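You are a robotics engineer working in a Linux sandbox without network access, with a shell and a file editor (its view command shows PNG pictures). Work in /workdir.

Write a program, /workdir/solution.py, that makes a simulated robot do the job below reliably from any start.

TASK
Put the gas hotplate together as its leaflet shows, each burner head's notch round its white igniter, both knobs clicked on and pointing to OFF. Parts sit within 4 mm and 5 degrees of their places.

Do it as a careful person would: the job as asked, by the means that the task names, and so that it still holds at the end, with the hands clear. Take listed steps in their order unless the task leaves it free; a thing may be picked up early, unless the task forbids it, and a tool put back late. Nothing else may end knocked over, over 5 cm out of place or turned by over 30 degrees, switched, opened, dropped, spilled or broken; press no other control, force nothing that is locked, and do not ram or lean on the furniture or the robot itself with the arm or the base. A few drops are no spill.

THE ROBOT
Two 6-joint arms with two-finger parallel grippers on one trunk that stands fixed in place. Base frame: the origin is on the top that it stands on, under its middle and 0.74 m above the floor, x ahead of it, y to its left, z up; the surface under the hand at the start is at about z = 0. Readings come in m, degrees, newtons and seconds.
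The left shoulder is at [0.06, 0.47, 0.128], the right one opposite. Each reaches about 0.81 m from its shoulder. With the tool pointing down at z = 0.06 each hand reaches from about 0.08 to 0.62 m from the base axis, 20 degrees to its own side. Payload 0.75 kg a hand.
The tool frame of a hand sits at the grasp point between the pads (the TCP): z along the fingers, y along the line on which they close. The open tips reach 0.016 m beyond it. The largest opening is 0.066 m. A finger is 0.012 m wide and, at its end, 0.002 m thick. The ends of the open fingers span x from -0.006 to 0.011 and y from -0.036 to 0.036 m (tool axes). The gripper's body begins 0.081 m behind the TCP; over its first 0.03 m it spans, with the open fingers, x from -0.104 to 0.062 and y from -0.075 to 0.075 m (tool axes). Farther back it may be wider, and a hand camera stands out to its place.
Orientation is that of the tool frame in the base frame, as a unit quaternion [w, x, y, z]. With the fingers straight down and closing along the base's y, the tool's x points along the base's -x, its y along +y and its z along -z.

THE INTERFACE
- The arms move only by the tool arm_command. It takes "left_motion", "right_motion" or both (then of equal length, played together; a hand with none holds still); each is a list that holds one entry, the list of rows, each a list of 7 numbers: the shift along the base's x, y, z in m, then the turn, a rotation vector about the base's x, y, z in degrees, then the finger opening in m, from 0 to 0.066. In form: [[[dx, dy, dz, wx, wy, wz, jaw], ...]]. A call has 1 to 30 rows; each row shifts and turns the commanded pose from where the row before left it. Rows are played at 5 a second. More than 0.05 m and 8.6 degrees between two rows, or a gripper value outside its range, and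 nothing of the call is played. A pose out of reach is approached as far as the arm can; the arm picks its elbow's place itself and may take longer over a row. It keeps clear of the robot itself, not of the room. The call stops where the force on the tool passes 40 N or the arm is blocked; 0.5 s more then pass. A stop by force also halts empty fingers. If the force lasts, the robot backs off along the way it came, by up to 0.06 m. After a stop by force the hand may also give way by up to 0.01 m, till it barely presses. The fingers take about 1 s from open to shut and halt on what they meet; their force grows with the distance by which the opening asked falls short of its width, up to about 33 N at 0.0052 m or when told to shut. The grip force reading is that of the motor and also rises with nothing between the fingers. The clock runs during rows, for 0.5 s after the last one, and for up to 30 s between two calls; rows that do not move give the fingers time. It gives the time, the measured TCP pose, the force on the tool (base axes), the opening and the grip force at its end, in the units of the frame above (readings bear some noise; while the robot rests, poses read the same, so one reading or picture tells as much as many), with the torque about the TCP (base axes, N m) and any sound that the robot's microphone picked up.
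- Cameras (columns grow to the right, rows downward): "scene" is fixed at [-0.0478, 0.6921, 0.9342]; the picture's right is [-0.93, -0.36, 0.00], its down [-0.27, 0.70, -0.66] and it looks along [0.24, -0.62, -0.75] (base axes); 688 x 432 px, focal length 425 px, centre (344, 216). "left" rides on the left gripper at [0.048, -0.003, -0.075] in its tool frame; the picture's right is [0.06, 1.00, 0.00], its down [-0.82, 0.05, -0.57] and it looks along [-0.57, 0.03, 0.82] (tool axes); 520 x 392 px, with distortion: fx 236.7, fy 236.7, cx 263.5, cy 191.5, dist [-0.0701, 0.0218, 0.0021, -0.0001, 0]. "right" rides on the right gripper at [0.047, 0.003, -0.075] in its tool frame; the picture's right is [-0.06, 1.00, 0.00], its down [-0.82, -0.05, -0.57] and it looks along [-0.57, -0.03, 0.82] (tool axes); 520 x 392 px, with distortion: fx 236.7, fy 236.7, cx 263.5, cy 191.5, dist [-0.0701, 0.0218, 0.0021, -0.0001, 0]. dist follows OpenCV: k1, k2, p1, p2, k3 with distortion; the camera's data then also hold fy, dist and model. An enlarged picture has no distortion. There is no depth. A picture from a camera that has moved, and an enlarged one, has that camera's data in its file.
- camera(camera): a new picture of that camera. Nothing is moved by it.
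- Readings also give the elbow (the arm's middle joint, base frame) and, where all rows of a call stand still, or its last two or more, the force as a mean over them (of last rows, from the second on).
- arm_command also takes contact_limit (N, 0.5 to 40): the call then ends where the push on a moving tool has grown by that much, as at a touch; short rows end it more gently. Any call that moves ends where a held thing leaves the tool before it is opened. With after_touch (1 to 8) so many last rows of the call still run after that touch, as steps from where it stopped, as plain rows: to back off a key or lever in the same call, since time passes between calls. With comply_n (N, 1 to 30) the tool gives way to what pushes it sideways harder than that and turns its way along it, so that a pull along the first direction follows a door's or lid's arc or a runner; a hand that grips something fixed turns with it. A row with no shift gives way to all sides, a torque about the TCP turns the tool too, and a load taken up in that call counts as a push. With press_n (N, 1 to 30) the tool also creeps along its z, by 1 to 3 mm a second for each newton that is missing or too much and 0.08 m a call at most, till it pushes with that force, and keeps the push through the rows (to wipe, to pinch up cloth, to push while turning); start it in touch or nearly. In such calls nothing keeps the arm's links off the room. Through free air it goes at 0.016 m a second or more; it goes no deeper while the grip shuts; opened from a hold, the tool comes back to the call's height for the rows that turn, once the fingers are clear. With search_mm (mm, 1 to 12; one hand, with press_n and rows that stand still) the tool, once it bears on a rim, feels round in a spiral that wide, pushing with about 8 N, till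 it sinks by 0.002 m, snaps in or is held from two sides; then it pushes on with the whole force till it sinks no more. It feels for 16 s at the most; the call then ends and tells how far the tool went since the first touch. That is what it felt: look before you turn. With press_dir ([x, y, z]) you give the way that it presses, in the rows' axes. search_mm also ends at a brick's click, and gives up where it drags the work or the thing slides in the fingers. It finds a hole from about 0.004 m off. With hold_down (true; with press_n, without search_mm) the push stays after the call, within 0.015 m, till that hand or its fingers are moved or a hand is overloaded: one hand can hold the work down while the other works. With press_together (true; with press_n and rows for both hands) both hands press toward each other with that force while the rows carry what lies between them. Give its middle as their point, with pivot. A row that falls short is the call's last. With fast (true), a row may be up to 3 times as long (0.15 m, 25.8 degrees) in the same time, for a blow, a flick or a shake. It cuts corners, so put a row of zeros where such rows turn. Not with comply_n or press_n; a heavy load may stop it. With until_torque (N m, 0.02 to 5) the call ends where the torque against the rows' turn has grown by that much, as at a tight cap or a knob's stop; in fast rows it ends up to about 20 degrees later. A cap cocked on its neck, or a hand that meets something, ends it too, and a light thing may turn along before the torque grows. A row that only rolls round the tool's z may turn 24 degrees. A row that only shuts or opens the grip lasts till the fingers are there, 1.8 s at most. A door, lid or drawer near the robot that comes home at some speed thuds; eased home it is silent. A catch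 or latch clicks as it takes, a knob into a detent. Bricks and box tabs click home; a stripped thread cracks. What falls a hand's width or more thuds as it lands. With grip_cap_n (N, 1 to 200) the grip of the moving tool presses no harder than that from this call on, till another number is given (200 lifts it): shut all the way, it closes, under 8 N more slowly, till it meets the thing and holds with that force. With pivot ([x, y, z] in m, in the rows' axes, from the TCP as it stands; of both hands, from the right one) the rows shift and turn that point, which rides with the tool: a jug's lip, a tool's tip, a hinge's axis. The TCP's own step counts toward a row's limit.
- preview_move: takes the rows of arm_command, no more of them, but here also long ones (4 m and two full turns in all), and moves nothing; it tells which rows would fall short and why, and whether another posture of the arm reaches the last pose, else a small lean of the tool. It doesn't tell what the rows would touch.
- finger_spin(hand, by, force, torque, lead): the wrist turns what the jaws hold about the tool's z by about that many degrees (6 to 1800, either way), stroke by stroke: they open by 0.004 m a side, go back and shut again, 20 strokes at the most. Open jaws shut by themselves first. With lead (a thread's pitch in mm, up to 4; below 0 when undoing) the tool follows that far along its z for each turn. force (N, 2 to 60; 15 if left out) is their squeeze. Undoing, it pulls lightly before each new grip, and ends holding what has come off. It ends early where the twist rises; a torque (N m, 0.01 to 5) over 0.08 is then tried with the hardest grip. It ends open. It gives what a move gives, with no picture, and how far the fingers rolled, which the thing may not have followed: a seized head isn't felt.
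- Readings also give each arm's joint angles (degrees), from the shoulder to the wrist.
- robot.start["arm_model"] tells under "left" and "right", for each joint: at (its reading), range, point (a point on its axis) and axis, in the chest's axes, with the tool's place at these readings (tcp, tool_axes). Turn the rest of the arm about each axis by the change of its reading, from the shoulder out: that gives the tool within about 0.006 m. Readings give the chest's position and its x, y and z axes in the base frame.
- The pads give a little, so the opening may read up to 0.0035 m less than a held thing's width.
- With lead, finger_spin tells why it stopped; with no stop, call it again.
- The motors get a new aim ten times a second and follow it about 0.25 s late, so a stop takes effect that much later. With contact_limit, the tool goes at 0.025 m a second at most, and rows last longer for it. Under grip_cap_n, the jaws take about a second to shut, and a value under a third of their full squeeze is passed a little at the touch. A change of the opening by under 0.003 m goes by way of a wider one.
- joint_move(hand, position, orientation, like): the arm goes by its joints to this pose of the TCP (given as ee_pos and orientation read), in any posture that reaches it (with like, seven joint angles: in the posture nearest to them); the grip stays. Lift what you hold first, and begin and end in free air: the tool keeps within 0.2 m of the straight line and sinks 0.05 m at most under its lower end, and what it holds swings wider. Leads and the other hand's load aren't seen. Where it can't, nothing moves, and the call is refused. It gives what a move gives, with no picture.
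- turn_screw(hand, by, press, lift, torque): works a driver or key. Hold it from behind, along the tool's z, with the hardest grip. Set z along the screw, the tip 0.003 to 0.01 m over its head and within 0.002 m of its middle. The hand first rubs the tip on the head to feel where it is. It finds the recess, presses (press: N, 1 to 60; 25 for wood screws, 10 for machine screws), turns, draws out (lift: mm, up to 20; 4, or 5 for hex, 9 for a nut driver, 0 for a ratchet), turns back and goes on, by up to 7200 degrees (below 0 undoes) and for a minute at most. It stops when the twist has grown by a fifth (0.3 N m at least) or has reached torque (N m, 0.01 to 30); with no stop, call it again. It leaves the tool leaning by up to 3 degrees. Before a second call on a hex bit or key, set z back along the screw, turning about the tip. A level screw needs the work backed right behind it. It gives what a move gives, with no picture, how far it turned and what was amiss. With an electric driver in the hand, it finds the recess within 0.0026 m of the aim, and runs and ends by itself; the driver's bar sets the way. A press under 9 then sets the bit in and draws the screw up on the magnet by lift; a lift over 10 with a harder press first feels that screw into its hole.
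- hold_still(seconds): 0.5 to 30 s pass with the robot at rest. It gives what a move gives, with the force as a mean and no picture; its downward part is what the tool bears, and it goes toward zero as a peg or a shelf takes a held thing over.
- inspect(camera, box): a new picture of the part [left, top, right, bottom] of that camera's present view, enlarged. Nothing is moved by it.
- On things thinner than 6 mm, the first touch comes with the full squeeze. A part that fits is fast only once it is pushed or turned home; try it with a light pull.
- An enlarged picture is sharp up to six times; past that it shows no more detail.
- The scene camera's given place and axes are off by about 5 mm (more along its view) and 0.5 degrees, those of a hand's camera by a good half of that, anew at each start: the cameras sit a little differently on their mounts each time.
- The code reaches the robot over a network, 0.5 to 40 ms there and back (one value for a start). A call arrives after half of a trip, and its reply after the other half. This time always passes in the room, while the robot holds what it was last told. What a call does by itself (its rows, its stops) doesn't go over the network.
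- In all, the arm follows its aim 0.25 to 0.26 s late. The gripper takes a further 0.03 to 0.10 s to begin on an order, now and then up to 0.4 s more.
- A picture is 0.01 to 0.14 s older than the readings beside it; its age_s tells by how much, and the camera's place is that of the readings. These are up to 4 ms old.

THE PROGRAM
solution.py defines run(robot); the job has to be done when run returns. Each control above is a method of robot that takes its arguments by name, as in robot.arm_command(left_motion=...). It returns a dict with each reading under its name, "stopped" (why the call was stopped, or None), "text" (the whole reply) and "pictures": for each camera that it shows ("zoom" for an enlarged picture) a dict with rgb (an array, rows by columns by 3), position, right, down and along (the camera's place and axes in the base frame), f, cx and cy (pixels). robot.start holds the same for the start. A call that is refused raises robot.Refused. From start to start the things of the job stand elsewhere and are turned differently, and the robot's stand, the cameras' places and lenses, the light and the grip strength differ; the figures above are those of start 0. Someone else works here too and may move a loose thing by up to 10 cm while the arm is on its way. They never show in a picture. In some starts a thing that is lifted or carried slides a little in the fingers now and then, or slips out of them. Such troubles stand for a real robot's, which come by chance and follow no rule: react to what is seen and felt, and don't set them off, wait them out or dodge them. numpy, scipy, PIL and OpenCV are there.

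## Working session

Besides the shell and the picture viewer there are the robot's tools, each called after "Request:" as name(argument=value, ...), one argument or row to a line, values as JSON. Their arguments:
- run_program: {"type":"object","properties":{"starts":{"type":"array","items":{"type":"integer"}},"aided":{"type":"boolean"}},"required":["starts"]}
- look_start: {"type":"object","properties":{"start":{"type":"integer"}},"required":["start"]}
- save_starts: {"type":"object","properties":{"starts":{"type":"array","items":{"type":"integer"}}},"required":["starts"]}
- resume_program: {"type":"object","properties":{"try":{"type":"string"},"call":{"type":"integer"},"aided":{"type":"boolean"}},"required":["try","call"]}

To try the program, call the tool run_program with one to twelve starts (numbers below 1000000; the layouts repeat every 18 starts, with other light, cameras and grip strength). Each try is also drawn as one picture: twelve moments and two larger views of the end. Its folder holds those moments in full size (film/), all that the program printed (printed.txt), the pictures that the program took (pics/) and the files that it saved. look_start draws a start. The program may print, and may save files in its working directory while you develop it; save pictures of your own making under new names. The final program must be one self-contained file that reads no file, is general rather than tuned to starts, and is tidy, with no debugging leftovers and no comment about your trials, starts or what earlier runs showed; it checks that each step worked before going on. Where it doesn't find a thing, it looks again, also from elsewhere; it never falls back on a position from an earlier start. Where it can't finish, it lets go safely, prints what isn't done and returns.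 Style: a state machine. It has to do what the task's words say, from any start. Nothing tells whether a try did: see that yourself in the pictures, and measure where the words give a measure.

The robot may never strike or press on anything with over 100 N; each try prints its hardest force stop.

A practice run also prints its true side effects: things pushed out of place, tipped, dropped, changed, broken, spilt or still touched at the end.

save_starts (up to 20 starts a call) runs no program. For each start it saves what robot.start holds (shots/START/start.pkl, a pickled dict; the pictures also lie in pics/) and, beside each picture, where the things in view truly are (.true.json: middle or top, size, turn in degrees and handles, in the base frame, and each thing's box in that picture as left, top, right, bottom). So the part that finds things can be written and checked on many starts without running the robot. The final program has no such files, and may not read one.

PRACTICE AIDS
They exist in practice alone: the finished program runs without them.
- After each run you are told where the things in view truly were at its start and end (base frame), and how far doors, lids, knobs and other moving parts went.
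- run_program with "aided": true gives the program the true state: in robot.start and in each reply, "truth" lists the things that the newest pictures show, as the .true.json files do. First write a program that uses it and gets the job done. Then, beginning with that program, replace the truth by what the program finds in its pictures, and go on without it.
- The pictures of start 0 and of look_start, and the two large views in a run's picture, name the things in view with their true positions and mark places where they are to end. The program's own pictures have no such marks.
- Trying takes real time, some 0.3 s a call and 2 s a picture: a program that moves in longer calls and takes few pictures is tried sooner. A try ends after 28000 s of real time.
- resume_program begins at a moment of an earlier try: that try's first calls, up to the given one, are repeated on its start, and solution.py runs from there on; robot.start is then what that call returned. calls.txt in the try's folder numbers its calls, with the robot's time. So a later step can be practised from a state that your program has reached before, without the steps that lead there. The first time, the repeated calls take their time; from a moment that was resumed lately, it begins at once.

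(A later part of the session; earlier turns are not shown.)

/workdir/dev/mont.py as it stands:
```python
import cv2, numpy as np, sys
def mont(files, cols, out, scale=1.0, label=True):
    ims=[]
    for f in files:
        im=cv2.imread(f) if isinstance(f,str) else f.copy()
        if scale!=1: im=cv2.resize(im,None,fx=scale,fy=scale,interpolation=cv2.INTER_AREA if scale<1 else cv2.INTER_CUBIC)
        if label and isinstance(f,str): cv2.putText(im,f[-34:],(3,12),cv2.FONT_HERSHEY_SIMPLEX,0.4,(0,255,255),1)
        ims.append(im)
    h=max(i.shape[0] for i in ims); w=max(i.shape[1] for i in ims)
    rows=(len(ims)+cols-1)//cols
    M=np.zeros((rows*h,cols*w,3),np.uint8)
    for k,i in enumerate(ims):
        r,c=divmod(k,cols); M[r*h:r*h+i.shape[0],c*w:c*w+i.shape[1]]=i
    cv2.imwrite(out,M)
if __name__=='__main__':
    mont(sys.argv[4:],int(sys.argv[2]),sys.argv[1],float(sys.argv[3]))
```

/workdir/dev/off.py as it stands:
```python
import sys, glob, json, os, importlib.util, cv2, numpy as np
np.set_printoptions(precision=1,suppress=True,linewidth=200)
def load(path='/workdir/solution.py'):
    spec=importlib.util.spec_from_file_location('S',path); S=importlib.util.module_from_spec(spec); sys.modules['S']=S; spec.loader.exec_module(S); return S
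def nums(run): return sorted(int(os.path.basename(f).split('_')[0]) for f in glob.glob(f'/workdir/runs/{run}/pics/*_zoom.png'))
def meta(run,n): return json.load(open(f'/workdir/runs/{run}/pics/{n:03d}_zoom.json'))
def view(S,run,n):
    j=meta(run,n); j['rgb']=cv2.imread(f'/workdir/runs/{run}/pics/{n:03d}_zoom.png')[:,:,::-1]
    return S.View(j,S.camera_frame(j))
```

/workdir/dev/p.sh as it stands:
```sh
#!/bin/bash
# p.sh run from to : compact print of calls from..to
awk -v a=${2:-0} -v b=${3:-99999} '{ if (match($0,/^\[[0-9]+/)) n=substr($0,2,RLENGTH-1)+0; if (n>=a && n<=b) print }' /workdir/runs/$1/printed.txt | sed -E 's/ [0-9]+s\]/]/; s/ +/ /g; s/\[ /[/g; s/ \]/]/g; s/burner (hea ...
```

Request:
run_program(
  starts=[520,523,513,516,518,521],
  aided=true,
)

```text
start 520: the program ran to its end; ended at 703 s after 502 calls; force stops 0; side effects: none; picture: runs/048_start520/film.png
truly, at the start (base frame, m): drip pan middle [0.44, 0.385, 0.01], turned 177.0 degrees; burner head middle [0.323, 0.35, 0.01], turned 85.0 degrees; burner cap middle [0.334, 0.512, 0.008], turned -154.0 degrees; small grate middle [0.48, -0.326, 0.021], turned -86.0 degrees; drip pan middle [0.15, 0.305, 0.01], turned -74.0 degrees; burner head middle [0.457, 0.521, 0.01], turned -18.0 degrees; burner cap middle [0.498, -0.452, 0.008], turned -60.0 degrees; small grate middle [0.259, -0.303, 0.021], turned -108.0 degrees; red knob middle [0.373, -0.481, 0.014], turned 75.0 degrees; red knob middle [0.573, -0.53, 0.014], turned -46.0 degrees; gas hotplate middle [0.349, -0.015, 0.039], turned -90.0 degrees; hotplate leaflet middle [0.587, 0.071, 0.133], turned -90.0 degrees
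truly, at the end (base frame, m): drip pan middle [0.44, 0.385, 0.01], turned 177.0 degrees; burner head middle [0.323, 0.35, 0.01], turned 85.0 degrees; burner cap middle [0.334, 0.512, 0.008], turned -154.0 degrees; small grate middle [0.48, -0.326, 0.021], turned -86.0 degrees; drip pan middle [0.15, 0.305, 0.01], turned -74.0 degrees; burner head middle [0.457, 0.521, 0.01], turned -18.0 degrees; burner cap middle [0.039, -0.178, 0.008], turned -157.0 degrees; small grate middle [0.259, -0.303, 0.021], turned -108.0 degrees; red knob middle [0.373, -0.481, 0.014], turned 75.0 degrees; red knob middle [0.573, -0.53, 0.014], turned -46.0 degrees; coffee filter ring middle [0.355, -0.845, 0.013], turned -90.0 degrees; linen tray middle [0.375, 0.87, 0.023], turned 0.0 degrees; coffee basket middle [0.405, -0.965, 0.023], turned -90.0 degrees
                                                                                                                                                                                                                                                                                                                                                                                                                                                                                                                                                                                                                                                                                                                                                                                                                                                                                                                                                                                                                                                                                                                                                                                                                                                                                                                                                                                                                                                                                                                                                                                                        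                                                                                                                                                                                                                                                                                                                                                                                                                                                                                                                                                                                                                                                                                                                                                                                                                                                                                                                                                                                          .

start 523: the program ran to its end; ended at 231 s after 141 calls; force stops 0; side effects: none; picture: runs/048_start523/film.png
truly, at the start (base frame, m): drip pan middle [0.353, 0.302, 0.01], turned -95.0 degrees; burner head middle [0.589, 0.374, 0.01], turned 69.0 degrees; burner cap middle [0.393, 0.465, 0.008], turned -163.0 degrees; small grate middle [0.415, -0.302, 0.021], turned -105.0 degrees; drip pan middle [0.085, 0.225, 0.01], turned -148.0 degrees; burner head middle [0.193, 0.447, 0.01], turned 179.0 degrees; burner cap middle [0.52, -0.456, 0.008], turned -92.0 degrees; small grate middle [0.081, -0.244, 0.021], turned -2.0 degrees; red knob middle [0.256, -0.409, 0.014], turned 8.0 degrees; red knob middle [0.362, -0.561, 0.014], turned -179.0 degrees; gas hotplate middle [0.349, -0.015, 0.039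], turned -90.0 degrees; hotplate leaflet middle [0.644, -0.049, 0.133], turned -92.0 degrees
truly, at the end (base frame, m): drip pan middle [0.353, 0.302, 0.01], turned -95.0 degrees; burner head middle [0.589, 0.374, 0.01], turned 69.0 degrees; burner cap middle [0.396, 0.475, 0.008], turned -165.0 degrees; small grate middle [0.415, -0.302, 0.021], turned -105.0 degrees; drip pan middle [0.085, 0.225, 0.01], turned -148.0 degrees; burner head middle [0.193, 0.447, 0.01], turned 179.0 degrees; burner cap middle [0.52, -0.456, 0.008], turned -92.0 degrees; small grate middle [0.081, -0.244, 0.021], turned -2.0 degrees; red knob middle [0.256, -0.409, 0.014], turned 8.0 degrees; red knob middle [0.362, -0.561, 0.014], turned -179.0 degrees; coffee filter ring middle [0.355, -0.845, 0.013], turned -90.0 degrees; linen tray middle [0.375, 0.87, 0.023], turned 0.0 degrees; coffee basket middle [0.405, -0.965, 0.023], turned -90.0 degrees
                                                                                                                                                                                                                                                                                                                                                                                                                                                                                                                                                                                                                                                                                                                                                                                                                                                                                                                                                                                                                                                                                                                                                                                                                                                                                                                                                                                                                                                                                                       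                                                                                                                                                                                                                                                                                                                                                                                                                                                                                                                                                                                                                                                                                                                                                                                                                                                                                                                                                                                                                                                                                           .

start 513: the program ran to its end; ended at 704 s after 512 calls; force stops 0; side effects: none; picture: runs/048_start513/film.png
truly, at the start (base frame, m): drip pan middle [0.434, 0.264, 0.01], turned -105.0 degrees; burner head middle [0.409, 0.437, 0.01], turned 40.0 degrees; burner cap middle [0.117, 0.092, 0.008], turned -153.0 degrees; small grate middle [0.546, -0.394, 0.021], turned -44.0 degrees; drip pan middle [0.263, 0.233, 0.01], turned 111.0 degrees; burner head middle [0.239, 0.438, 0.01], turned -54.0 degrees; burner cap middle [0.339, -0.503, 0.008], turned -125.0 degrees; small grate middle [0.328, -0.351, 0.021], turned -97.0 degrees; red knob middle [0.269, -0.606, 0.014], turned 21.0 degrees; red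 knob middle [0.189, -0.402, 0.014], turned 149.0 degrees; linen tray middle [0.375, 0.82, 0.023], turned 0.0 degrees; gas hotplate middle [0.349, -0.065, 0.039], turned -90.0 degrees; hotplate leaflet middle [0.629, -0.027, 0.133], turned -87.0 degrees
truly, at the end (base frame, m): drip pan middle [0.434, 0.264, 0.01], turned -105.0 degrees; burner head middle [0.464, 0.484, 0.01], turned -158.0 degrees; burner cap middle [0.117, 0.092, 0.008], turned -153.0 degrees; small grate middle [0.546, -0.394, 0.021], turned -44.0 degrees; drip pan middle [0.263, 0.233, 0.01], turned 111.0 degrees; burner head middle [0.239, 0.438, 0.01], turned -54.0 degrees; burner cap middle [0.026, -0.252, 0.008], turned 178.0 degrees; small grate middle [0.328, -0.351, 0.021], turned -97.0 degrees; red knob middle [0.269, -0.606, 0.014], turned 21.0 degrees; red knob middle [0.189, -0.402, 0.014], turned 149.0 degrees; linen tray middle [0.375, 0.82, 0.023], turned 0.0 degrees; coffee filter ring middle [0.355, -0.895, 0.013], turned -90.0 degrees; coffee basket middle [0.405, -1.015, 0.023], turned -90.0 degrees
                                                                                                                                                                                                                                                                                                                                                                                                                                                                                                                                                                                                                                                                                                                                                                                                                                                                                                                                                                                                                                                                                                                                                                                                                                                                                                                                    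                                                                                                                                                                                                                                                                                                                                                                                                                                                                                                                                                                                                                                                                                                                                                                                                                                                                                                                                                                                                                                                                                                                                                                                                                                                              .

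start 516: the program ran to its end; ended at 618 s after 431 calls; force stops 0; side effects: none; picture: runs/048_start516/film.png
truly, at the start (base frame, m): drip pan middle [0.422, 0.252, 0.01], turned -87.0 degrees; burner head middle [0.585, 0.422, 0.01], turned -115.0 degrees; burner cap middle [0.31, 0.3, 0.008], turned 152.0 degrees; small grate middle [0.414, -0.355, 0.021], turned -88.0 degrees; drip pan middle [0.306, 0.47, 0.01], turned 90.0 degrees; burner head middle [0.479, 0.494, 0.01], turned 16.0 degrees; burner cap middle [0.245, -0.486, 0.008], turned -102.0 degrees; small grate middle [0.238, -0.336, 0.021], turned -171.0 degrees; red knob middle [0.468, -0.495, 0.014], turned -19.0 degrees; red knob middle [0.333, -0.471, 0.014], turned -164.0 degrees; gas hotplate middle [0.349, -0.015, 0.039], turned -90.0 degrees; hotplate leaflet middle [0.63, 0.106, 0.133], turned -87.0 degrees
truly, at the end (base frame, m): drip pan middle [0.422, 0.252, 0.01], turned -87.0 degrees; burner head middle [0.585, 0.422, 0.01], turned -115.0 degrees; burner cap middle [0.191, 0.282, 0.008], turned 167.0 degrees; small grate middle [0.414, -0.355, 0.021], turned -88.0 degrees; drip pan middle [0.306, 0.47, 0.01], turned 90.0 degrees; burner head middle [0.479, 0.494, 0.01], turned 16.0 degrees; burner cap middle [0.245, -0.486, 0.008], turned -102.0 degrees; small grate middle [0.238, -0.336, 0.021], turned -171.0 degrees; red knob middle [0.468, -0.495, 0.014], turned -19.0 degrees; red knob middle [0.333, -0.471, 0.014], turned -164.0 degrees; coffee filter ring middle [0.355, -0.845, 0.013], turned -90.0 degrees; linen tray middle [0.375, 0.87, 0.023], turned 0.0 degrees; coffee basket middle [0.405, -0.965, 0.023], turned -90.0 degrees
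                                                                                                                                                                                                                                                                                                                                                                                                                                                                                                                                                                                                                                                                                                                                                                                                                                                                                                                                                                                                                                                                                                                                                                                                                                                                                                                                                                                                                                                                                                                                                                                                                                                                                                                                                                                                                                                                                                                                                                                                                                                                                                                                                                                                                                                                                                                                                                                                                                                                                                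                                                                                                  .

start 518: the program ran to its end; ended at 614 s after 443 calls; force stops 0; side effects: none; picture: runs/048_start518/film.png
truly, at the start (base frame, m): drip pan middle [0.401, 0.331, 0.01], turned -84.0 degrees; burner head middle [0.536, 0.392, 0.01], turned -163.0 degrees; burner cap middle [0.061, 0.259, 0.008], turned 165.0 degrees; small grate middle [0.412, -0.277, 0.021], turned -89.0 degrees; drip pan middle [0.251, 0.361, 0.01], turned -104.0 degrees; burner head middle [0.435, 0.464, 0.01], turned 40.0 degrees; burner cap middle [0.541, -0.41, 0.008], turned -39.0 degrees; small grate middle [0.222, -0.303, 0.021], turned -98.0 degrees; red knob middle [0.254, -0.48, 0.014], turned -101.0 degrees; red knob middle [0.435, -0.408, 0.014], turned -46.0 degrees; gas hotplate middle [0.298, 0.035, 0.039], turned -90.0 degrees; hotplate leaflet middle [0.579, 0.022, 0.133], turned -89.0 degrees
truly, at the end (base frame, m): drip pan middle [0.401, 0.331, 0.01], turned -84.0 degrees; burner head middle [0.536, 0.392, 0.01], turned -163.0 degrees; burner cap middle [0.061, 0.259, 0.008], turned 165.0 degrees; small grate middle [0.412, -0.277, 0.021], turned -89.0 degrees; drip pan middle [0.251, 0.361, 0.01], turned -104.0 degrees; burner head middle [0.435, 0.464, 0.01], turned 40.0 degrees; burner cap middle [0.359, -0.527, 0.008], turned 33.0 degrees; small grate middle [0.222, -0.303, 0.021], turned -98.0 degrees; red knob middle [0.435, -0.408, 0.014], turned -46.0 degrees; coffee filter ring middle [0.305, -0.795, 0.013], turned -90.0 degrees; coffee basket middle [0.355, -0.915, 0.023], turned -90.0 degrees; linen tray middle [0.325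, 0.92, 0.023], turned 0.0 degrees
                                                                                                                                                                                                                                                                                                                                                                                                                                                                                                                                                                                                                                                                                                                                                                                                                                                                                                                                                                                                                                                                                                                                                                                                                                                                                                                                                                                                                                                                                                                                                                                                                                                                                                                                                                                                                                                                                                                                                                                                                                                                                                                                                                                                                                                                                                                                                                                                                                                             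                                                                                                                                     .

start 521: the program ran to its end; ended at 832 s after 587 calls; force stops 4, the hardest at 53 N; side effects: none; picture: runs/048_start521/film.png
truly, at the start (base frame, m): drip pan middle [0.46, 0.339, 0.01], turned -76.0 degrees; burner head middle [0.666, 0.382, 0.01], turned 69.0 degrees; burner cap middle [0.278, 0.474, 0.008], turned 168.0 degrees; small grate middle [0.496, -0.304, 0.021], turned -160.0 degrees; drip pan middle [0.187, 0.338, 0.01], turned 15.0 degrees; burner head middle [0.367, 0.483, 0.01], turned 111.0 degrees; burner cap middle [0.379, -0.442, 0.008], turned -125.0 degrees; small grate middle [0.153, -0.245, 0.021], turned 3.0 degrees; red knob middle [0.503, -0.116, 0.014], turned -92.0 degrees; red knob middle [0.21, -0.407, 0.014], turned 75.0 degrees; coffee filter ring middle [0.355, -0.795, 0.013], turned -90.0 degrees; gas hotplate middle [0.348, 0.035, 0.039], turned -90.0 degrees; coffee basket middle [0.405, -0.915, 0.023], turned -90.0 degrees; hotplate leaflet middle [0.643, 0.041, 0.133], turned -89.0 degrees
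truly, at the end (base frame, m): drip pan middle [0.46, 0.339, 0.01], turned -76.0 degrees; burner head middle [0.666, 0.382, 0.01], turned 69.0 degrees; burner cap middle [0.278, 0.474, 0.008], turned 168.0 degrees; small grate middle [0.496, -0.304, 0.021], turned -160.0 degrees; drip pan middle [0.187, 0.338, 0.01], turned 15.0 degrees; burner head middle [0.136, 0.202, 0.01], turned 5.0 degrees; burner cap middle [0.341, -0.4, 0.008], turned -80.0 degrees; small grate middle [0.153, -0.245, 0.021], turned 3.0 degrees; red knob middle [0.503, -0.116, 0.014], turned -92.0 degrees; red knob middle [0.21, -0.407, 0.014], turned 75.0 degrees; coffee filter ring middle [0.355, -0.795, 0.013], turned -90.0 degrees; coffee basket middle [0.405, -0.915, 0.023], turned -90.0 degrees; linen tray middle [0.375, 0.92, 0.023], turned 0.0 degrees; pump stem middle [0.285, -0.985, 0.08], turned -90.0 degrees
                                                                                                                                                                                                                                                                                                                                                                                                                                                                                                                                                                                                                                                                                                                                                                                                                                                                                                                                                                                                                                                                                                                                                                                                                                                                                                                                                                                                                                                                                                                                                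                                                                                                                                                                                                                                                                                                                                                                                                                                                                                                                                                                                                                                                                                                                                                                                                                                                                                                                                                                                                                                                  .
```

```bash
cd /workdir; for d in runs/048_*; do echo == $d; grep -E "FLIP (inject|back|jaw|looked)|^[A-Z_]+:|Trace|Error|real " $d/printed.txt | sed 's/array//g; s/burner //g' | cut -c1-150; done
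```

```text
== runs/048_start513
[93 141s] FLIP inject cap [6.4, 5.2]
[137 208s] FLIP jaw 66.0 65.8 tip [  83. -238.   18.] [('cap', ([ 122., -253.,    8.]), 180)]
[146 223s] FLIP jaw 0 0.2 tip [  87. -241.   19.] [('cap', ([ 122., -253.,    8.]), 180)]
[149 225s] FLIP jaw 66.0 65.5 tip [  87. -241.   19.] [('cap', ([ 122., -253.,    8.]), 180)]
[160 239s] FLIP looked State.CHOOSE
[160 239s] FLIP back cap
[209 301s] FLIP jaw 66.0 66.0 tip [  83. -238.   20.] [('cap', ([  52., -214.,    8.]), 180)]
[218 316s] FLIP jaw 0 0.1 tip [  86. -241.   20.] [('cap', ([  52., -214.,    8.]), 180)]
[221 318s] FLIP jaw 66.0 65.9 tip [  86. -241.   20.] [('cap', ([  52., -214.,    8.]), 180)]
[231 331s] FLIP looked State.CHOOSE
[231 331s] FLIP back cap
[275 389s] FLIP jaw 66.0 66.0 tip [  83. -240.   17.] [('cap', ([  60., -210.,    8.]), 180)]
[284 403s] FLIP jaw 0 0.0 tip [  87. -242.   17.] [('cap', ([  60., -210.,    8.]), 180)]
[287 406s] FLIP jaw 66.0 66.0 tip [  87. -242.   16.] [('cap', ([  60., -210.,    8.]), 180)]
[297 419s] FLIP looked State.CHOOSE
[297 419s] FLIP back cap
APPROACH: the cap is not where it was
[314 441s] FLIP inject head [5.8, 4.5]
[359 507s] FLIP jaw 66.0 66.0 tip [461. 455.  25.] [('head', ([470., 450.,  30.]), 90)]
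[369 521s] FLIP jaw 0 59.1 tip [461. 450.  27.] [('head', ([467., 449.,  30.]), 90)]
[392 549s] FLIP jaw 66.0 65.9 tip [460. 453.  12.] [('head', ([468., 446.,  10.]), 180)]
[401 561s] FLIP back head
[449 622s] FLIP jaw 66.0 66.0 tip [462. 480.  28.] [('head', ([468., 478.,  30.]), 90)]
[457 633s] FLIP jaw 0 59.1 tip [463. 485.  27.] [('head', ([468., 478.,  30.]), 90)]
[486 668s] FLIP jaw 66.0 65.8 tip [458. 481.   6.] [('head', ([464., 484.,  10.]), 0)]
[509 698s] FLIP looked State.GRASP
real 623 s, cpu 74 s, pictures 129
== runs/048_start516
[89 143s] FLIP inject cap [5.9, 6.2]
[136 214s] FLIP jaw 66.0 66.1 tip [227. 298.  18.] [('cap', ([260., 321.,   8.]), 180)]
[143 226s] FLIP jaw 0 0.0 tip [231. 300.  18.] [('cap', ([260., 321.,   8.]), 180)]
[146 229s] FLIP jaw 66.0 66.0 tip [231. 301.  18.] [('cap', ([260., 321.,   8.]), 180)]
[156 243s] FLIP looked State.CHOOSE
[156 243s] FLIP back cap
[203 304s] FLIP jaw 66.0 66.0 tip [225. 299.  19.] [('cap', ([195., 280.,   8.]), 180)]
[209 315s] FLIP jaw 0 0.0 tip [229. 302.  19.] [('cap', ([195., 280.,   8.]), 180)]
[212 317s] FLIP jaw 66.0 66.0 tip [229. 303.  19.] [('cap', ([195., 280.,   8.]), 180)]
[222 332s] FLIP looked State.CHOOSE
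[222 332s] FLIP back cap
[273 399s] FLIP jaw 66.0 66.0 tip [223. 298.  19.] [('cap', ([192., 280.,   8.]), 180)]
[280 410s] FLIP jaw 0 0.1 tip [227. 302.  18.] [('cap', ([192., 280.,   8.]), 180)]
[283 413s] FLIP jaw 66.0 66.0 tip [227. 302.  18.] [('cap', ([192., 280.,   8.]), 180)]
[292 426s] FLIP looked State.CHOOSE
[292 426s] FLIP back cap
[340 489s] FLIP jaw 66.0 66.0 tip [225. 298.  19.] [('cap', ([201., 279.,   8.]), 180)]
[347 502s] FLIP jaw 0 0.1 tip [228. 300.  17.] [('cap', ([201., 279.,   8.]), 180)]
[350 504s] FLIP jaw 66.0 66.3 tip [228. 300.  17.] [('cap', ([201., 279.,   8.]), 180)]
[360 518s] FLIP looked State.CHOOSE
[360 518s] FLIP back cap
[410 584s] FLIP jaw 66.0 66.0 tip [225. 298.  19.] [('cap', ([191., 282.,   8.]), 180)]
[417 596s] FLIP jaw 0 0.1 tip [228. 300.  19.] [('cap', ([191., 282.,   8.]), 180)]
[420 599s] FLIP jaw 66.0 66.3 tip [228. 300.  18.] [('cap', ([191., 282.,   8.]), 180)]
[430 613s] FLIP looked State.CHOOSE
real 529 s, cpu 66 s, pictures 120
== runs/048_start518
[89 148s] FLIP inject cap [5.9, 5.1]
[137 214s] FLIP jaw 66.0 66.0 tip [ 352. -482.   19.] [('cap', ([ 363., -447.,    8.]), 180)]
[143 225s] FLIP jaw 0 0.0 tip [ 354. -478.   19.] [('cap', ([ 363., -447.,    8.]), 180)]
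[146 227s] FLIP jaw 66.0 66.1 tip [ 354. -478.   18.] [('cap', ([ 363., -447.,    8.]), 180)]
[156 241s] FLIP looked State.CHOOSE
[156 241s] FLIP back cap
[210 308s] FLIP jaw 66.0 65.9 tip [ 353. -483.   19.] [('cap', ([ 347., -517.,    8.]), 180)]
[216 319s] FLIP jaw 0 0.0 tip [ 354. -480.   19.] [('cap', ([ 347., -517.,    8.]), 180)]
[219 321s] FLIP jaw 66.0 65.9 tip [ 355. -479.   19.] [('cap', ([ 347., -517.,    8.]), 180)]
[229 335s] FLIP looked State.CHOOSE
[229 335s] FLIP back cap
[284 403s] FLIP jaw 66.0 66.0 tip [ 352. -483.   19.] [('cap', ([ 339., -515.,    8.]), 180)]
[291 415s] FLIP jaw 0 0.0 tip [ 352. -479.   17.] [('cap', ([ 339., -515.,    8.]), 180)]
[294 417s] FLIP jaw 66.0 65.6 tip [ 352. -479.   17.] [('cap', ([ 339., -515.,    8.]), 180)]
[304 431s] FLIP looked State.CHOOSE
[304 431s] FLIP back cap
[351 490s] FLIP jaw 66.0 66.2 tip [ 353. -483.   19.] [('cap', ([ 345., -516.,    8.]), 180)]
[359 504s] FLIP jaw 0 0.0 tip [ 355. -479.   16.] [('cap', ([ 345., -516.,    8.]), 180)]
[362 506s] FLIP jaw 66.0 66.1 tip [ 354. -479.   15.] [('cap', ([ 345., -516.,    8.]), 180)]
[372 520s] FLIP looked State.CHOOSE
[372 520s] FLIP back cap
[422 583s] FLIP jaw 66.0 65.9 tip [ 353. -483.   20.] [('cap', ([ 359., -527.,    8.]), 180)]
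[429 595s] FLIP jaw 0 0.0 tip [ 354. -478.   18.] [('cap', ([ 359., -527.,    8.]), 180)]
[432 597s] FLIP jaw 66.0 66.3 tip [ 354. -478.   18.] [('cap', ([ 359., -527.,    8.]), 180)]
[442 611s] FLIP looked State.CHOOSE
real 528 s, cpu 65 s, pictures 118
== runs/048_start520
[91 150s] FLIP inject cap [5.5, 5.3]
[140 224s] FLIP jaw 66.0 65.9 tip [  81. -210.   20.] [('cap', ([ 103., -237.,    8.]), 180)]
[147 236s] FLIP jaw 0 0.0 tip [  85. -212.   19.] [('cap', ([ 103., -237.,    8.]), 180)]
[150 238s] FLIP jaw 66.0 66.0 tip [  85. -212.   19.] [('cap', ([ 103., -237.,    8.]), 180)]
[161 247s] FLIP back cap
[206 304s] FLIP jaw 66.0 66.4 tip [  81. -180.   19.] [('cap', ([  37., -181.,    8.]), 180)]
[214 317s] FLIP jaw 0 0.2 tip [  85. -181.   17.] [('cap', ([  37., -181.,    8.]), 180)]
[217 320s] FLIP jaw 66.0 65.9 tip [  84. -181.   16.] [('cap', ([  37., -181.,    8.]), 180)]
[227 333s] FLIP looked State.CHOOSE
[227 333s] FLIP back cap
[275 395s] FLIP jaw 66.0 66.3 tip [  81. -180.   19.] [('cap', ([  38., -177.,    8.]), 180)]
[283 409s] FLIP jaw 0 0.0 tip [  86. -180.   18.] [('cap', ([  38., -177.,    8.]), 180)]
[286 411s] FLIP jaw 66.0 66.0 tip [  85. -181.   17.] [('cap', ([  38., -177.,    8.]), 180)]
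[296 424s] FLIP looked State.CHOOSE
[296 424s] FLIP back cap
[343 486s] FLIP jaw 66.0 66.2 tip [  82. -180.   19.] [('cap', ([  38., -184.,    8.]), 180)]
[351 499s] FLIP jaw 0 0.0 tip [  86. -180.   17.] [('cap', ([  38., -184.,    8.]), 180)]
[354 501s] FLIP jaw 66.0 65.9 tip [  86. -180.   17.] [('cap', ([  38., -184.,    8.]), 180)]
[364 515s] FLIP looked State.CHOOSE
[364 515s] FLIP back cap
[416 582s] FLIP jaw 66.0 66.0 tip [  81. -180.   20.] [('cap', ([  39., -188.,    8.]), 180)]
[423 594s] FLIP jaw 0 0.1 tip [  85. -181.   19.] [('cap', ([  39., -188.,    8.]), 180)]
[426 596s] FLIP jaw 66.0 65.9 tip [  85. -181.   18.] [('cap', ([  39., -188.,    8.]), 180)]
[436 610s] FLIP looked State.CHOOSE
[436 610s] FLIP back cap
[482 672s] FLIP jaw 66.0 66.0 tip [  81. -179.   19.] [('cap', ([  39., -178.,    8.]), 180)]
[490 685s] FLIP jaw 0 0.0 tip [  85. -179.   16.] [('cap', ([  39., -178.,    8.]), 180)]
[493 687s] FLIP jaw 66.0 66.1 tip [  85. -179.   16.] [('cap', ([  39., -178.,    8.]), 180)]
real 597 s, cpu 72 s, pictures 134
== runs/048_start521
[102 159s] FLIP inject cap [6.7, 4.9]
[150 230s] FLIP jaw 66.0 66.0 tip [ 337. -448.   19.] [('cap', ([ 345., -485.,    8.]), 180)]
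[157 242s] FLIP jaw 0 0.2 tip [ 338. -453.   17.] [('cap', ([ 345., -485.,    8.]), 180)]
[160 244s] FLIP jaw 66.0 65.5 tip [ 337. -453.   17.] [('cap', ([ 345., -485.,    8.]), 180)]
[170 259s] FLIP looked State.CHOOSE
[170 259s] FLIP back cap
[216 318s] FLIP jaw 66.0 65.9 tip [ 336. -363.   19.] [('cap', ([ 341., -400.,    8.]), 180)]
[224 331s] FLIP jaw 0 0.2 tip [ 334. -358.   19.] [('cap', ([ 341., -400.,    8.]), 180)]
[227 333s] FLIP jaw 66.0 65.9 tip [ 334. -358.   18.] [('cap', ([ 341., -400.,    8.]), 180)]
[237 346s] FLIP looked State.CHOOSE
[237 346s] FLIP back cap
[249 363s] FLIP inject head [5.3, 6.2]
[303 439s] FLIP jaw 66.0 66.4 tip [ 78. 180.  27.] [('head', ([ 84., 178.,  30.]), 90)]
[311 451s] FLIP jaw 0 59.0 tip [ 82. 180.  26.] [('head', ([ 84., 181.,  30.]), 90)]
[331 476s] FLIP jaw 66.0 66.0 tip [ 80. 179.  13.] [('head', ([ 85., 180.,  10.]), 180)]
[341 490s] FLIP back head
[387 554s] FLIP jaw 66.0 66.0 tip [ 82. 210.  27.] [('head', ([131., 203.,  10.]), 180)]
TURN_OVER: stopped in row 29 (left hand): the force on the tool passed its limit at 40 N (the readings are from after the stop); the commanded pose is
[402 576s] FLIP back head
[446 635s] FLIP jaw 66.0 66.3 tip [ 83. 180.  28.] [('head', ([133., 185.,  10.]), 180)]
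TURN_OVER: stopped in row 3 (left hand): the force on the tool passed its limit at 52 N (the readings are from after the stop); the commanded pose is 
[462 659s] FLIP back head
[508 718s] FLIP jaw 66.0 66.1 tip [ 84. 178.  27.] [('head', ([135., 169.,  10.]), 180)]
TURN_OVER: stopped in row 3 (left hand): the force on the tool passed its limit at 45 N (the readings are from after the stop); the commanded pose is 
[522 740s] FLIP back head
[570 802s] FLIP jaw 66.0 66.2 tip [ 83. 210.  27.] [('head', ([136., 202.,  10.]), 180)]
TURN_OVER: stopped in row 2 (left hand): the force on the tool passed its limit at 53 N (the readings are from after the stop); the commanded pose is 
real 706 s, cpu 90 s, pictures 141
== runs/048_start523
[100 164s] FLIP inject cap [4.5, 5.2]
GRASP: stopped in row 3 (left hand): the held thing left the tool; the commanded pose is now the measured one
[140 223s] FLIP inject head [None, None]
Traceback (most recent call last):
AttributeError: 'NoneType' object has no attribute 'part'
CHOOSE: 'NoneType' object has no attribute 'part'
real 232 s, cpu 55 s, pictures 66
```

```bash
cd /workdir; W=230 dev/p.sh 048_start521 341 395 2>/dev/null | cut -c1-260 | head -40; sed -n '/^\[156 /,/^\[204 /p' runs/048_start516/printed.txt | grep -v "FLIP state" | cut -c1-260; cd dev; python3 - <<'E'
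import pickle,numpy as np
from off import *
from mont import mont
L=pickle.load(open('/workdir/runs/048_start521/log.pkl','rb'))
for e in L[386:394]+L[447:453]:
    if e['call']=='arm_command': print(e['n'],len(e['args']['left_motion'][0]),e['left_ee_pos'],e['left_force'],e['left_joint angles'],e['left_elbow'],str(e['stopped'])[:60])
ims=[]
for run,k in (('048_start521',(9,10,11)),('048_start516',(3,4,5)),('048_start513',(9,10,12,13,14))):
    sc=[n for n in nums(run) if meta(run,n)['position'][2]>0.6 and n>130]
    for i in k:
        if i<len(sc): ims.append(f'/workdir/runs/{run}/pics/{sc[i]:03d}_zoom.png')
mont(ims,4,'/workdir/pics/m1.png',0.7)
E
```

```text
[341] meas head sup 0.9 148 at [84.2 179.8 -2.1] yaw -0.0 tilt 0.3 d [0.5 -0.6 -2.1 0.2 -0.3 0.] | T [-0.8 -0.2 -2.1] yaw 0.0 tilt 180
[341] ADD head [84.2 179.8 -2.1] tilt 0 | T [-0.8 -0.2 -2.1] yaw 0.0 tilt 180
[341] CHOOSE
[341] FLIP state [('cap', 'up', array([275., 475., 2.])), ('burner head', 'up', array([664., 385., -4.])), ('burner cap', 'up', array([342., -399., -2.])), ('burner head', 'DOWN', array([84., 180., -2.]))] truth [('burner head', a
[341] FLIP back head
[341] APPROACH head left burner 0 from [84. 180. -2.] to [94. 210. 31.] cost 6.42 lean 40 yaws 15 -180
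[343] meas head sup 0.95 132 at [84.3 179.7 -1.4] yaw -0.0 tilt 0.4 d [0. -0.1 0.7 -0. -0.1 -0.] | T [-0.8 -0.4 -1.4] yaw 0.0 tilt 180
[343] meas head sup 0.56 322 at [84.2 179.6 9.6] yaw -178.8 tilt 1.2 d [-0. -0. 11. 2.2 1. -178.7] | T [-0.9 -0.5 9.6] yaw -179.8 tilt 180
[348] meas head sup 0.94 132 at [84. 179.7 -1.1] yaw -0.0 tilt 0.1 d [-0.3 0. 0.3 0. -0.1 -0.] | T [-1. -0.3 -1.1] yaw 0.0 tilt 180
[348] meas head sup 0.52 322 at [84. 179.7 10.] yaw -178.7 tilt 0.8 d [-0. -0. 11.1 1.3 -0.2 -178.7] | T [-1.2 -0.3 10.] yaw -179.7 tilt 180
[354] meas head sup 0.94 132 at [84. 179.4 -1.1] yaw -0.0 tilt 0.1 d [0. -0.2 -0. 0.1 -0.1 -0.] | T [-1. -0.6 -1.1] yaw 0.0 tilt 180
[354] meas head sup 0.5 321 at [84. 179.4 9.9] yaw -178.5 tilt 1.1 d [-0. -0. 11. 1.6 -0.8 -178.5] | T [-1.2 -0.5 9.9] yaw -179.5 tilt 180
[354] GRASP
[363] lower 15.3/1 13.8/2 12.1/2 10.7/2 9.3/2 7.2/2 5.1/2 3.1/3 0.6/2 -0.0/2 stray 0.95
[370] rise 0.0/4 1.7/-4 4.9/-4 10.7/-4 20.4/-4 24.7/-4 stray 1.17
[371] load head True sup 0.94 0.94 1 at [83.6 179.2 23.6] d [0.1 0.4 0. -0. -0. -0.] | T [-1.4 -0.8 -1.4] yaw 0.0 tilt 180
[371] grip vs plan [-0.3 0. -0.7 -0.2 0.2 0.] gap 59.2
[371] CARRY
[374] STAND
[384] lower 15.6/2 14.0/1 12.1/1 10.7/2 8.5/1 7.7/5 stray 1.38
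[384] TURN_OVER
[387] FLIP jaw 66.0 66.0 tip [82. 210. 27.] [('head', array([131., 203., 10.]), 180)]
[389] rise 0.0/0 2.3/-4 5.5/-4 stray 0.39
[390] REPLY {'stopped in row 29 (left hand)': 'the force on the tool passed its limit at 40 N (the readings are from after the stop); the commanded pose is now the measured one'}
TURN_OVER: stopped in row 29 (left hand): the force on the tool passed its limit at 40 N (the readings are from after the stop); the commanded pose is now the measured one
[390] RECOVER
[156 243s]   meas burner cap sup 0.77 142 at [256.3 322.7  -0.3] yaw 0.0 tilt 0.9 d [ 0.7 -0.7 -2.1 -0.2 -0.7 -0. ] | truth off [-3.8  1.7 -0.8] yaw 0.0 tilt 180
[156 243s]   meas burner cap sup 0.83 199 at [256.2 322.7   2.3] yaw -0.0 tilt 0.2 d [-0.1 -0.   2.5  0.5  0.7 -0. ] | truth off [-3.8  1.7  1.8] yaw 0.0 tilt 180
[156 243s] FLIP looked State.CHOOSE
[156 243s] CHOOSE
[156 243s] FLIP back burner cap
[156 243s] APPROACH burner cap left burner 0 from [256. 323.   2.] to [222. 296.  23.] cost 5.69 lean 40 yaws 45 31
[158 250s]   meas burner cap sup 0.82 206 at [256.4 320.8   2.6] yaw -0.0 tilt 0.2 d [ 0.2 -1.8  0.4 -0.3  0.2 -0. ] | truth off [-3.6 -0.1  2.1] yaw 0.0 tilt 180
[158 250s]   meas burner cap sup 0.96 129 at [256.3 320.8   0.4] yaw -0.0 tilt 0.2 d [-0.1 -0.  -2.2 -0.   0.1 -0. ] | truth off [-3.6 -0.2 -0.1] yaw 0.0 tilt 180
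[163 255s]   meas burner cap sup 0.8 205 at [256.2 320.7   1.9] yaw -0.0 tilt 0.5 d [-0.2 -0.1 -0.7 -0.4  0.3  0. ] | truth off [-3.8 -0.2  1.4] yaw 0.0 tilt 180
[163 255s]   meas burner cap sup 0.94 126 at [256.1 320.7  -0.4] yaw -0.0 tilt 0.7 d [-0.1 -0.1 -2.4 -0.1  0.2  0. ] | truth off [-3.8 -0.3 -0.9] yaw 0.0 tilt 180
[168 261s]   meas burner cap sup 0.8 198 at [256.  320.8   1.3] yaw -0.0 tilt 0.4 d [-0.2  0.1 -0.6 -0.3  0.2 -0. ] | truth off [-4.  -0.1  0.8] yaw 0.0 tilt 180
[168 261s]   meas burner cap sup 0.96 125 at [255.9 320.8  -1.1] yaw -0.0 tilt 0.5 d [-0.1 -0.1 -2.4 -0.1  0.1 -0. ] | truth off [-4.  -0.2 -1.6] yaw 0.0 tilt 180
[168 261s] GRASP
[178 272s]   lower 18.4/2 16.5/3 14.9/2 12.4/2 10.0/2 8.1/2 6.8/2 5.1/2 2.0/2 0.8/2 -0.5/2 stray 1.84
[184 280s]   rise 0.0/4 3.7/-4 7.7/-4 14.7/-4 25.6/-5 stray 1.69
[185 280s]   load burner cap True sup 0.83 0.83 1 at [254.6 321.7  26.8] d [-0.5  0.5 -0.1 -0.8  0.5 -0. ] | truth off [-4.3 -0.2  1.3] yaw 0.0 tilt 180
[185 280s]     grip vs plan [-0.  -0.3 -0.8  0.3 -0.7  0.2] gap 43.3
[185 280s] CARRY
[187 287s] STAND
[200 302s]   lower 14.0/1 13.3/2 10.8/1 9.0/1 7.3/3 7.2/6 stray 1.22
[200 302s] TURN_OVER
[203 304s] FLIP jaw 66.0 66.0 tip [225. 299.  19.] [('burner cap', array([195., 280.,   8.]), 180)]
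[204 305s]   rise 0.0/1 4.3/-3 stray 0.78
388 4 [0.0671, 0.2063, 0.0401] [-0.1, -2.3, -4.1] [120.7, 14.0, 0.0, 131.2, -46.9, 74.8, 150.6] [-0.007, 0.3568, 0.4035] None
389 3 [0.0672, 0.2066, 0.0434] [0.8, 1.5, -5.2] [120.7, 13.5, 0.0, 131.1, -46.7, 75.4, 149.8] [-0.0047, 0.3609, 0.4046] None
390 30 [0.0901, 0.2067, 0.0422] [0.8, -1.3, 0.8] [62.2, 5.5, 0.0, 129.5, 31.7, 66.4, 43.1] [0.1013, 0.3908, 0.4229] stopped in row 29 (left hand): the force on the tool passed 
391 4 [0.09, 0.2068, 0.0419] [1.1, -0.9, 1.3] [62.3, 5.5, 0.0, 129.5, 31.7, 66.3, 43.1] [0.1013, 0.3908, 0.4229] None
392 4 [0.0896, 0.2073, 0.0422] [0.5, -2.7, -3.0] [62.3, 5.4, 0.0, 129.5, 31.5, 66.4, 43.4] [0.1013, 0.3908, 0.4229] None
393 3 [0.0901, 0.2069, 0.045] [-0.1, -2.0, -2.9] [62.3, 4.9, 0.0, 129.5, 31.4, 66.5, 43.4] [0.0994, 0.3952, 0.423] None
394 3 [0.0899, 0.2087, 0.0478] [0.5, -1.1, -4.1] [62.3, 4.3, 0.0, 129.5, 31.1, 67.2, 44.1] [0.1002, 0.4008, 0.4226] None
448 3 [0.0681, 0.1762, 0.0425] [-1.3, -1.5, -3.1] [117.8, 17.0, 0.0, 125.2, -48.1, 75.8, 146.6] [-0.0064, 0.3437, 0.3982] None
449 28 [0.0884, 0.1722, 0.0541] [-13.1, 11.7, 26.0] [62.6, 10.0, 0.0, 122.6, 36.3, 70.8, 45.0] [0.1092, 0.3734, 0.4126] None
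450 4 [0.0885, 0.1719, 0.0544] [0.5, 0.6, 3.2] [62.6, 10.0, 0.0, 122.5, 36.4, 70.9, 45.0] [0.1092, 0.3734, 0.4126] stopped in row 3 (left hand): the force on the tool passed i
451 4 [0.0885, 0.1719, 0.0544] [-0.4, 0.5, 0.0] [62.6, 10.0, 0.0, 122.5, 36.4, 70.9, 45.0] [0.1092, 0.3734, 0.4126] None
452 4 [0.0883, 0.1726, 0.0549] [0.2, -0.6, -2.5] [62.6, 9.9, 0.0, 122.5, 36.4, 71.1, 44.9] [0.1092, 0.3734, 0.4126] None
453 3 [0.0884, 0.1721, 0.0568] [0.8, -2.1, -3.1] [62.6, 9.6, 0.0, 122.5, 36.4, 71.1, 45.3] [0.1083, 0.3729, 0.4143] None
```

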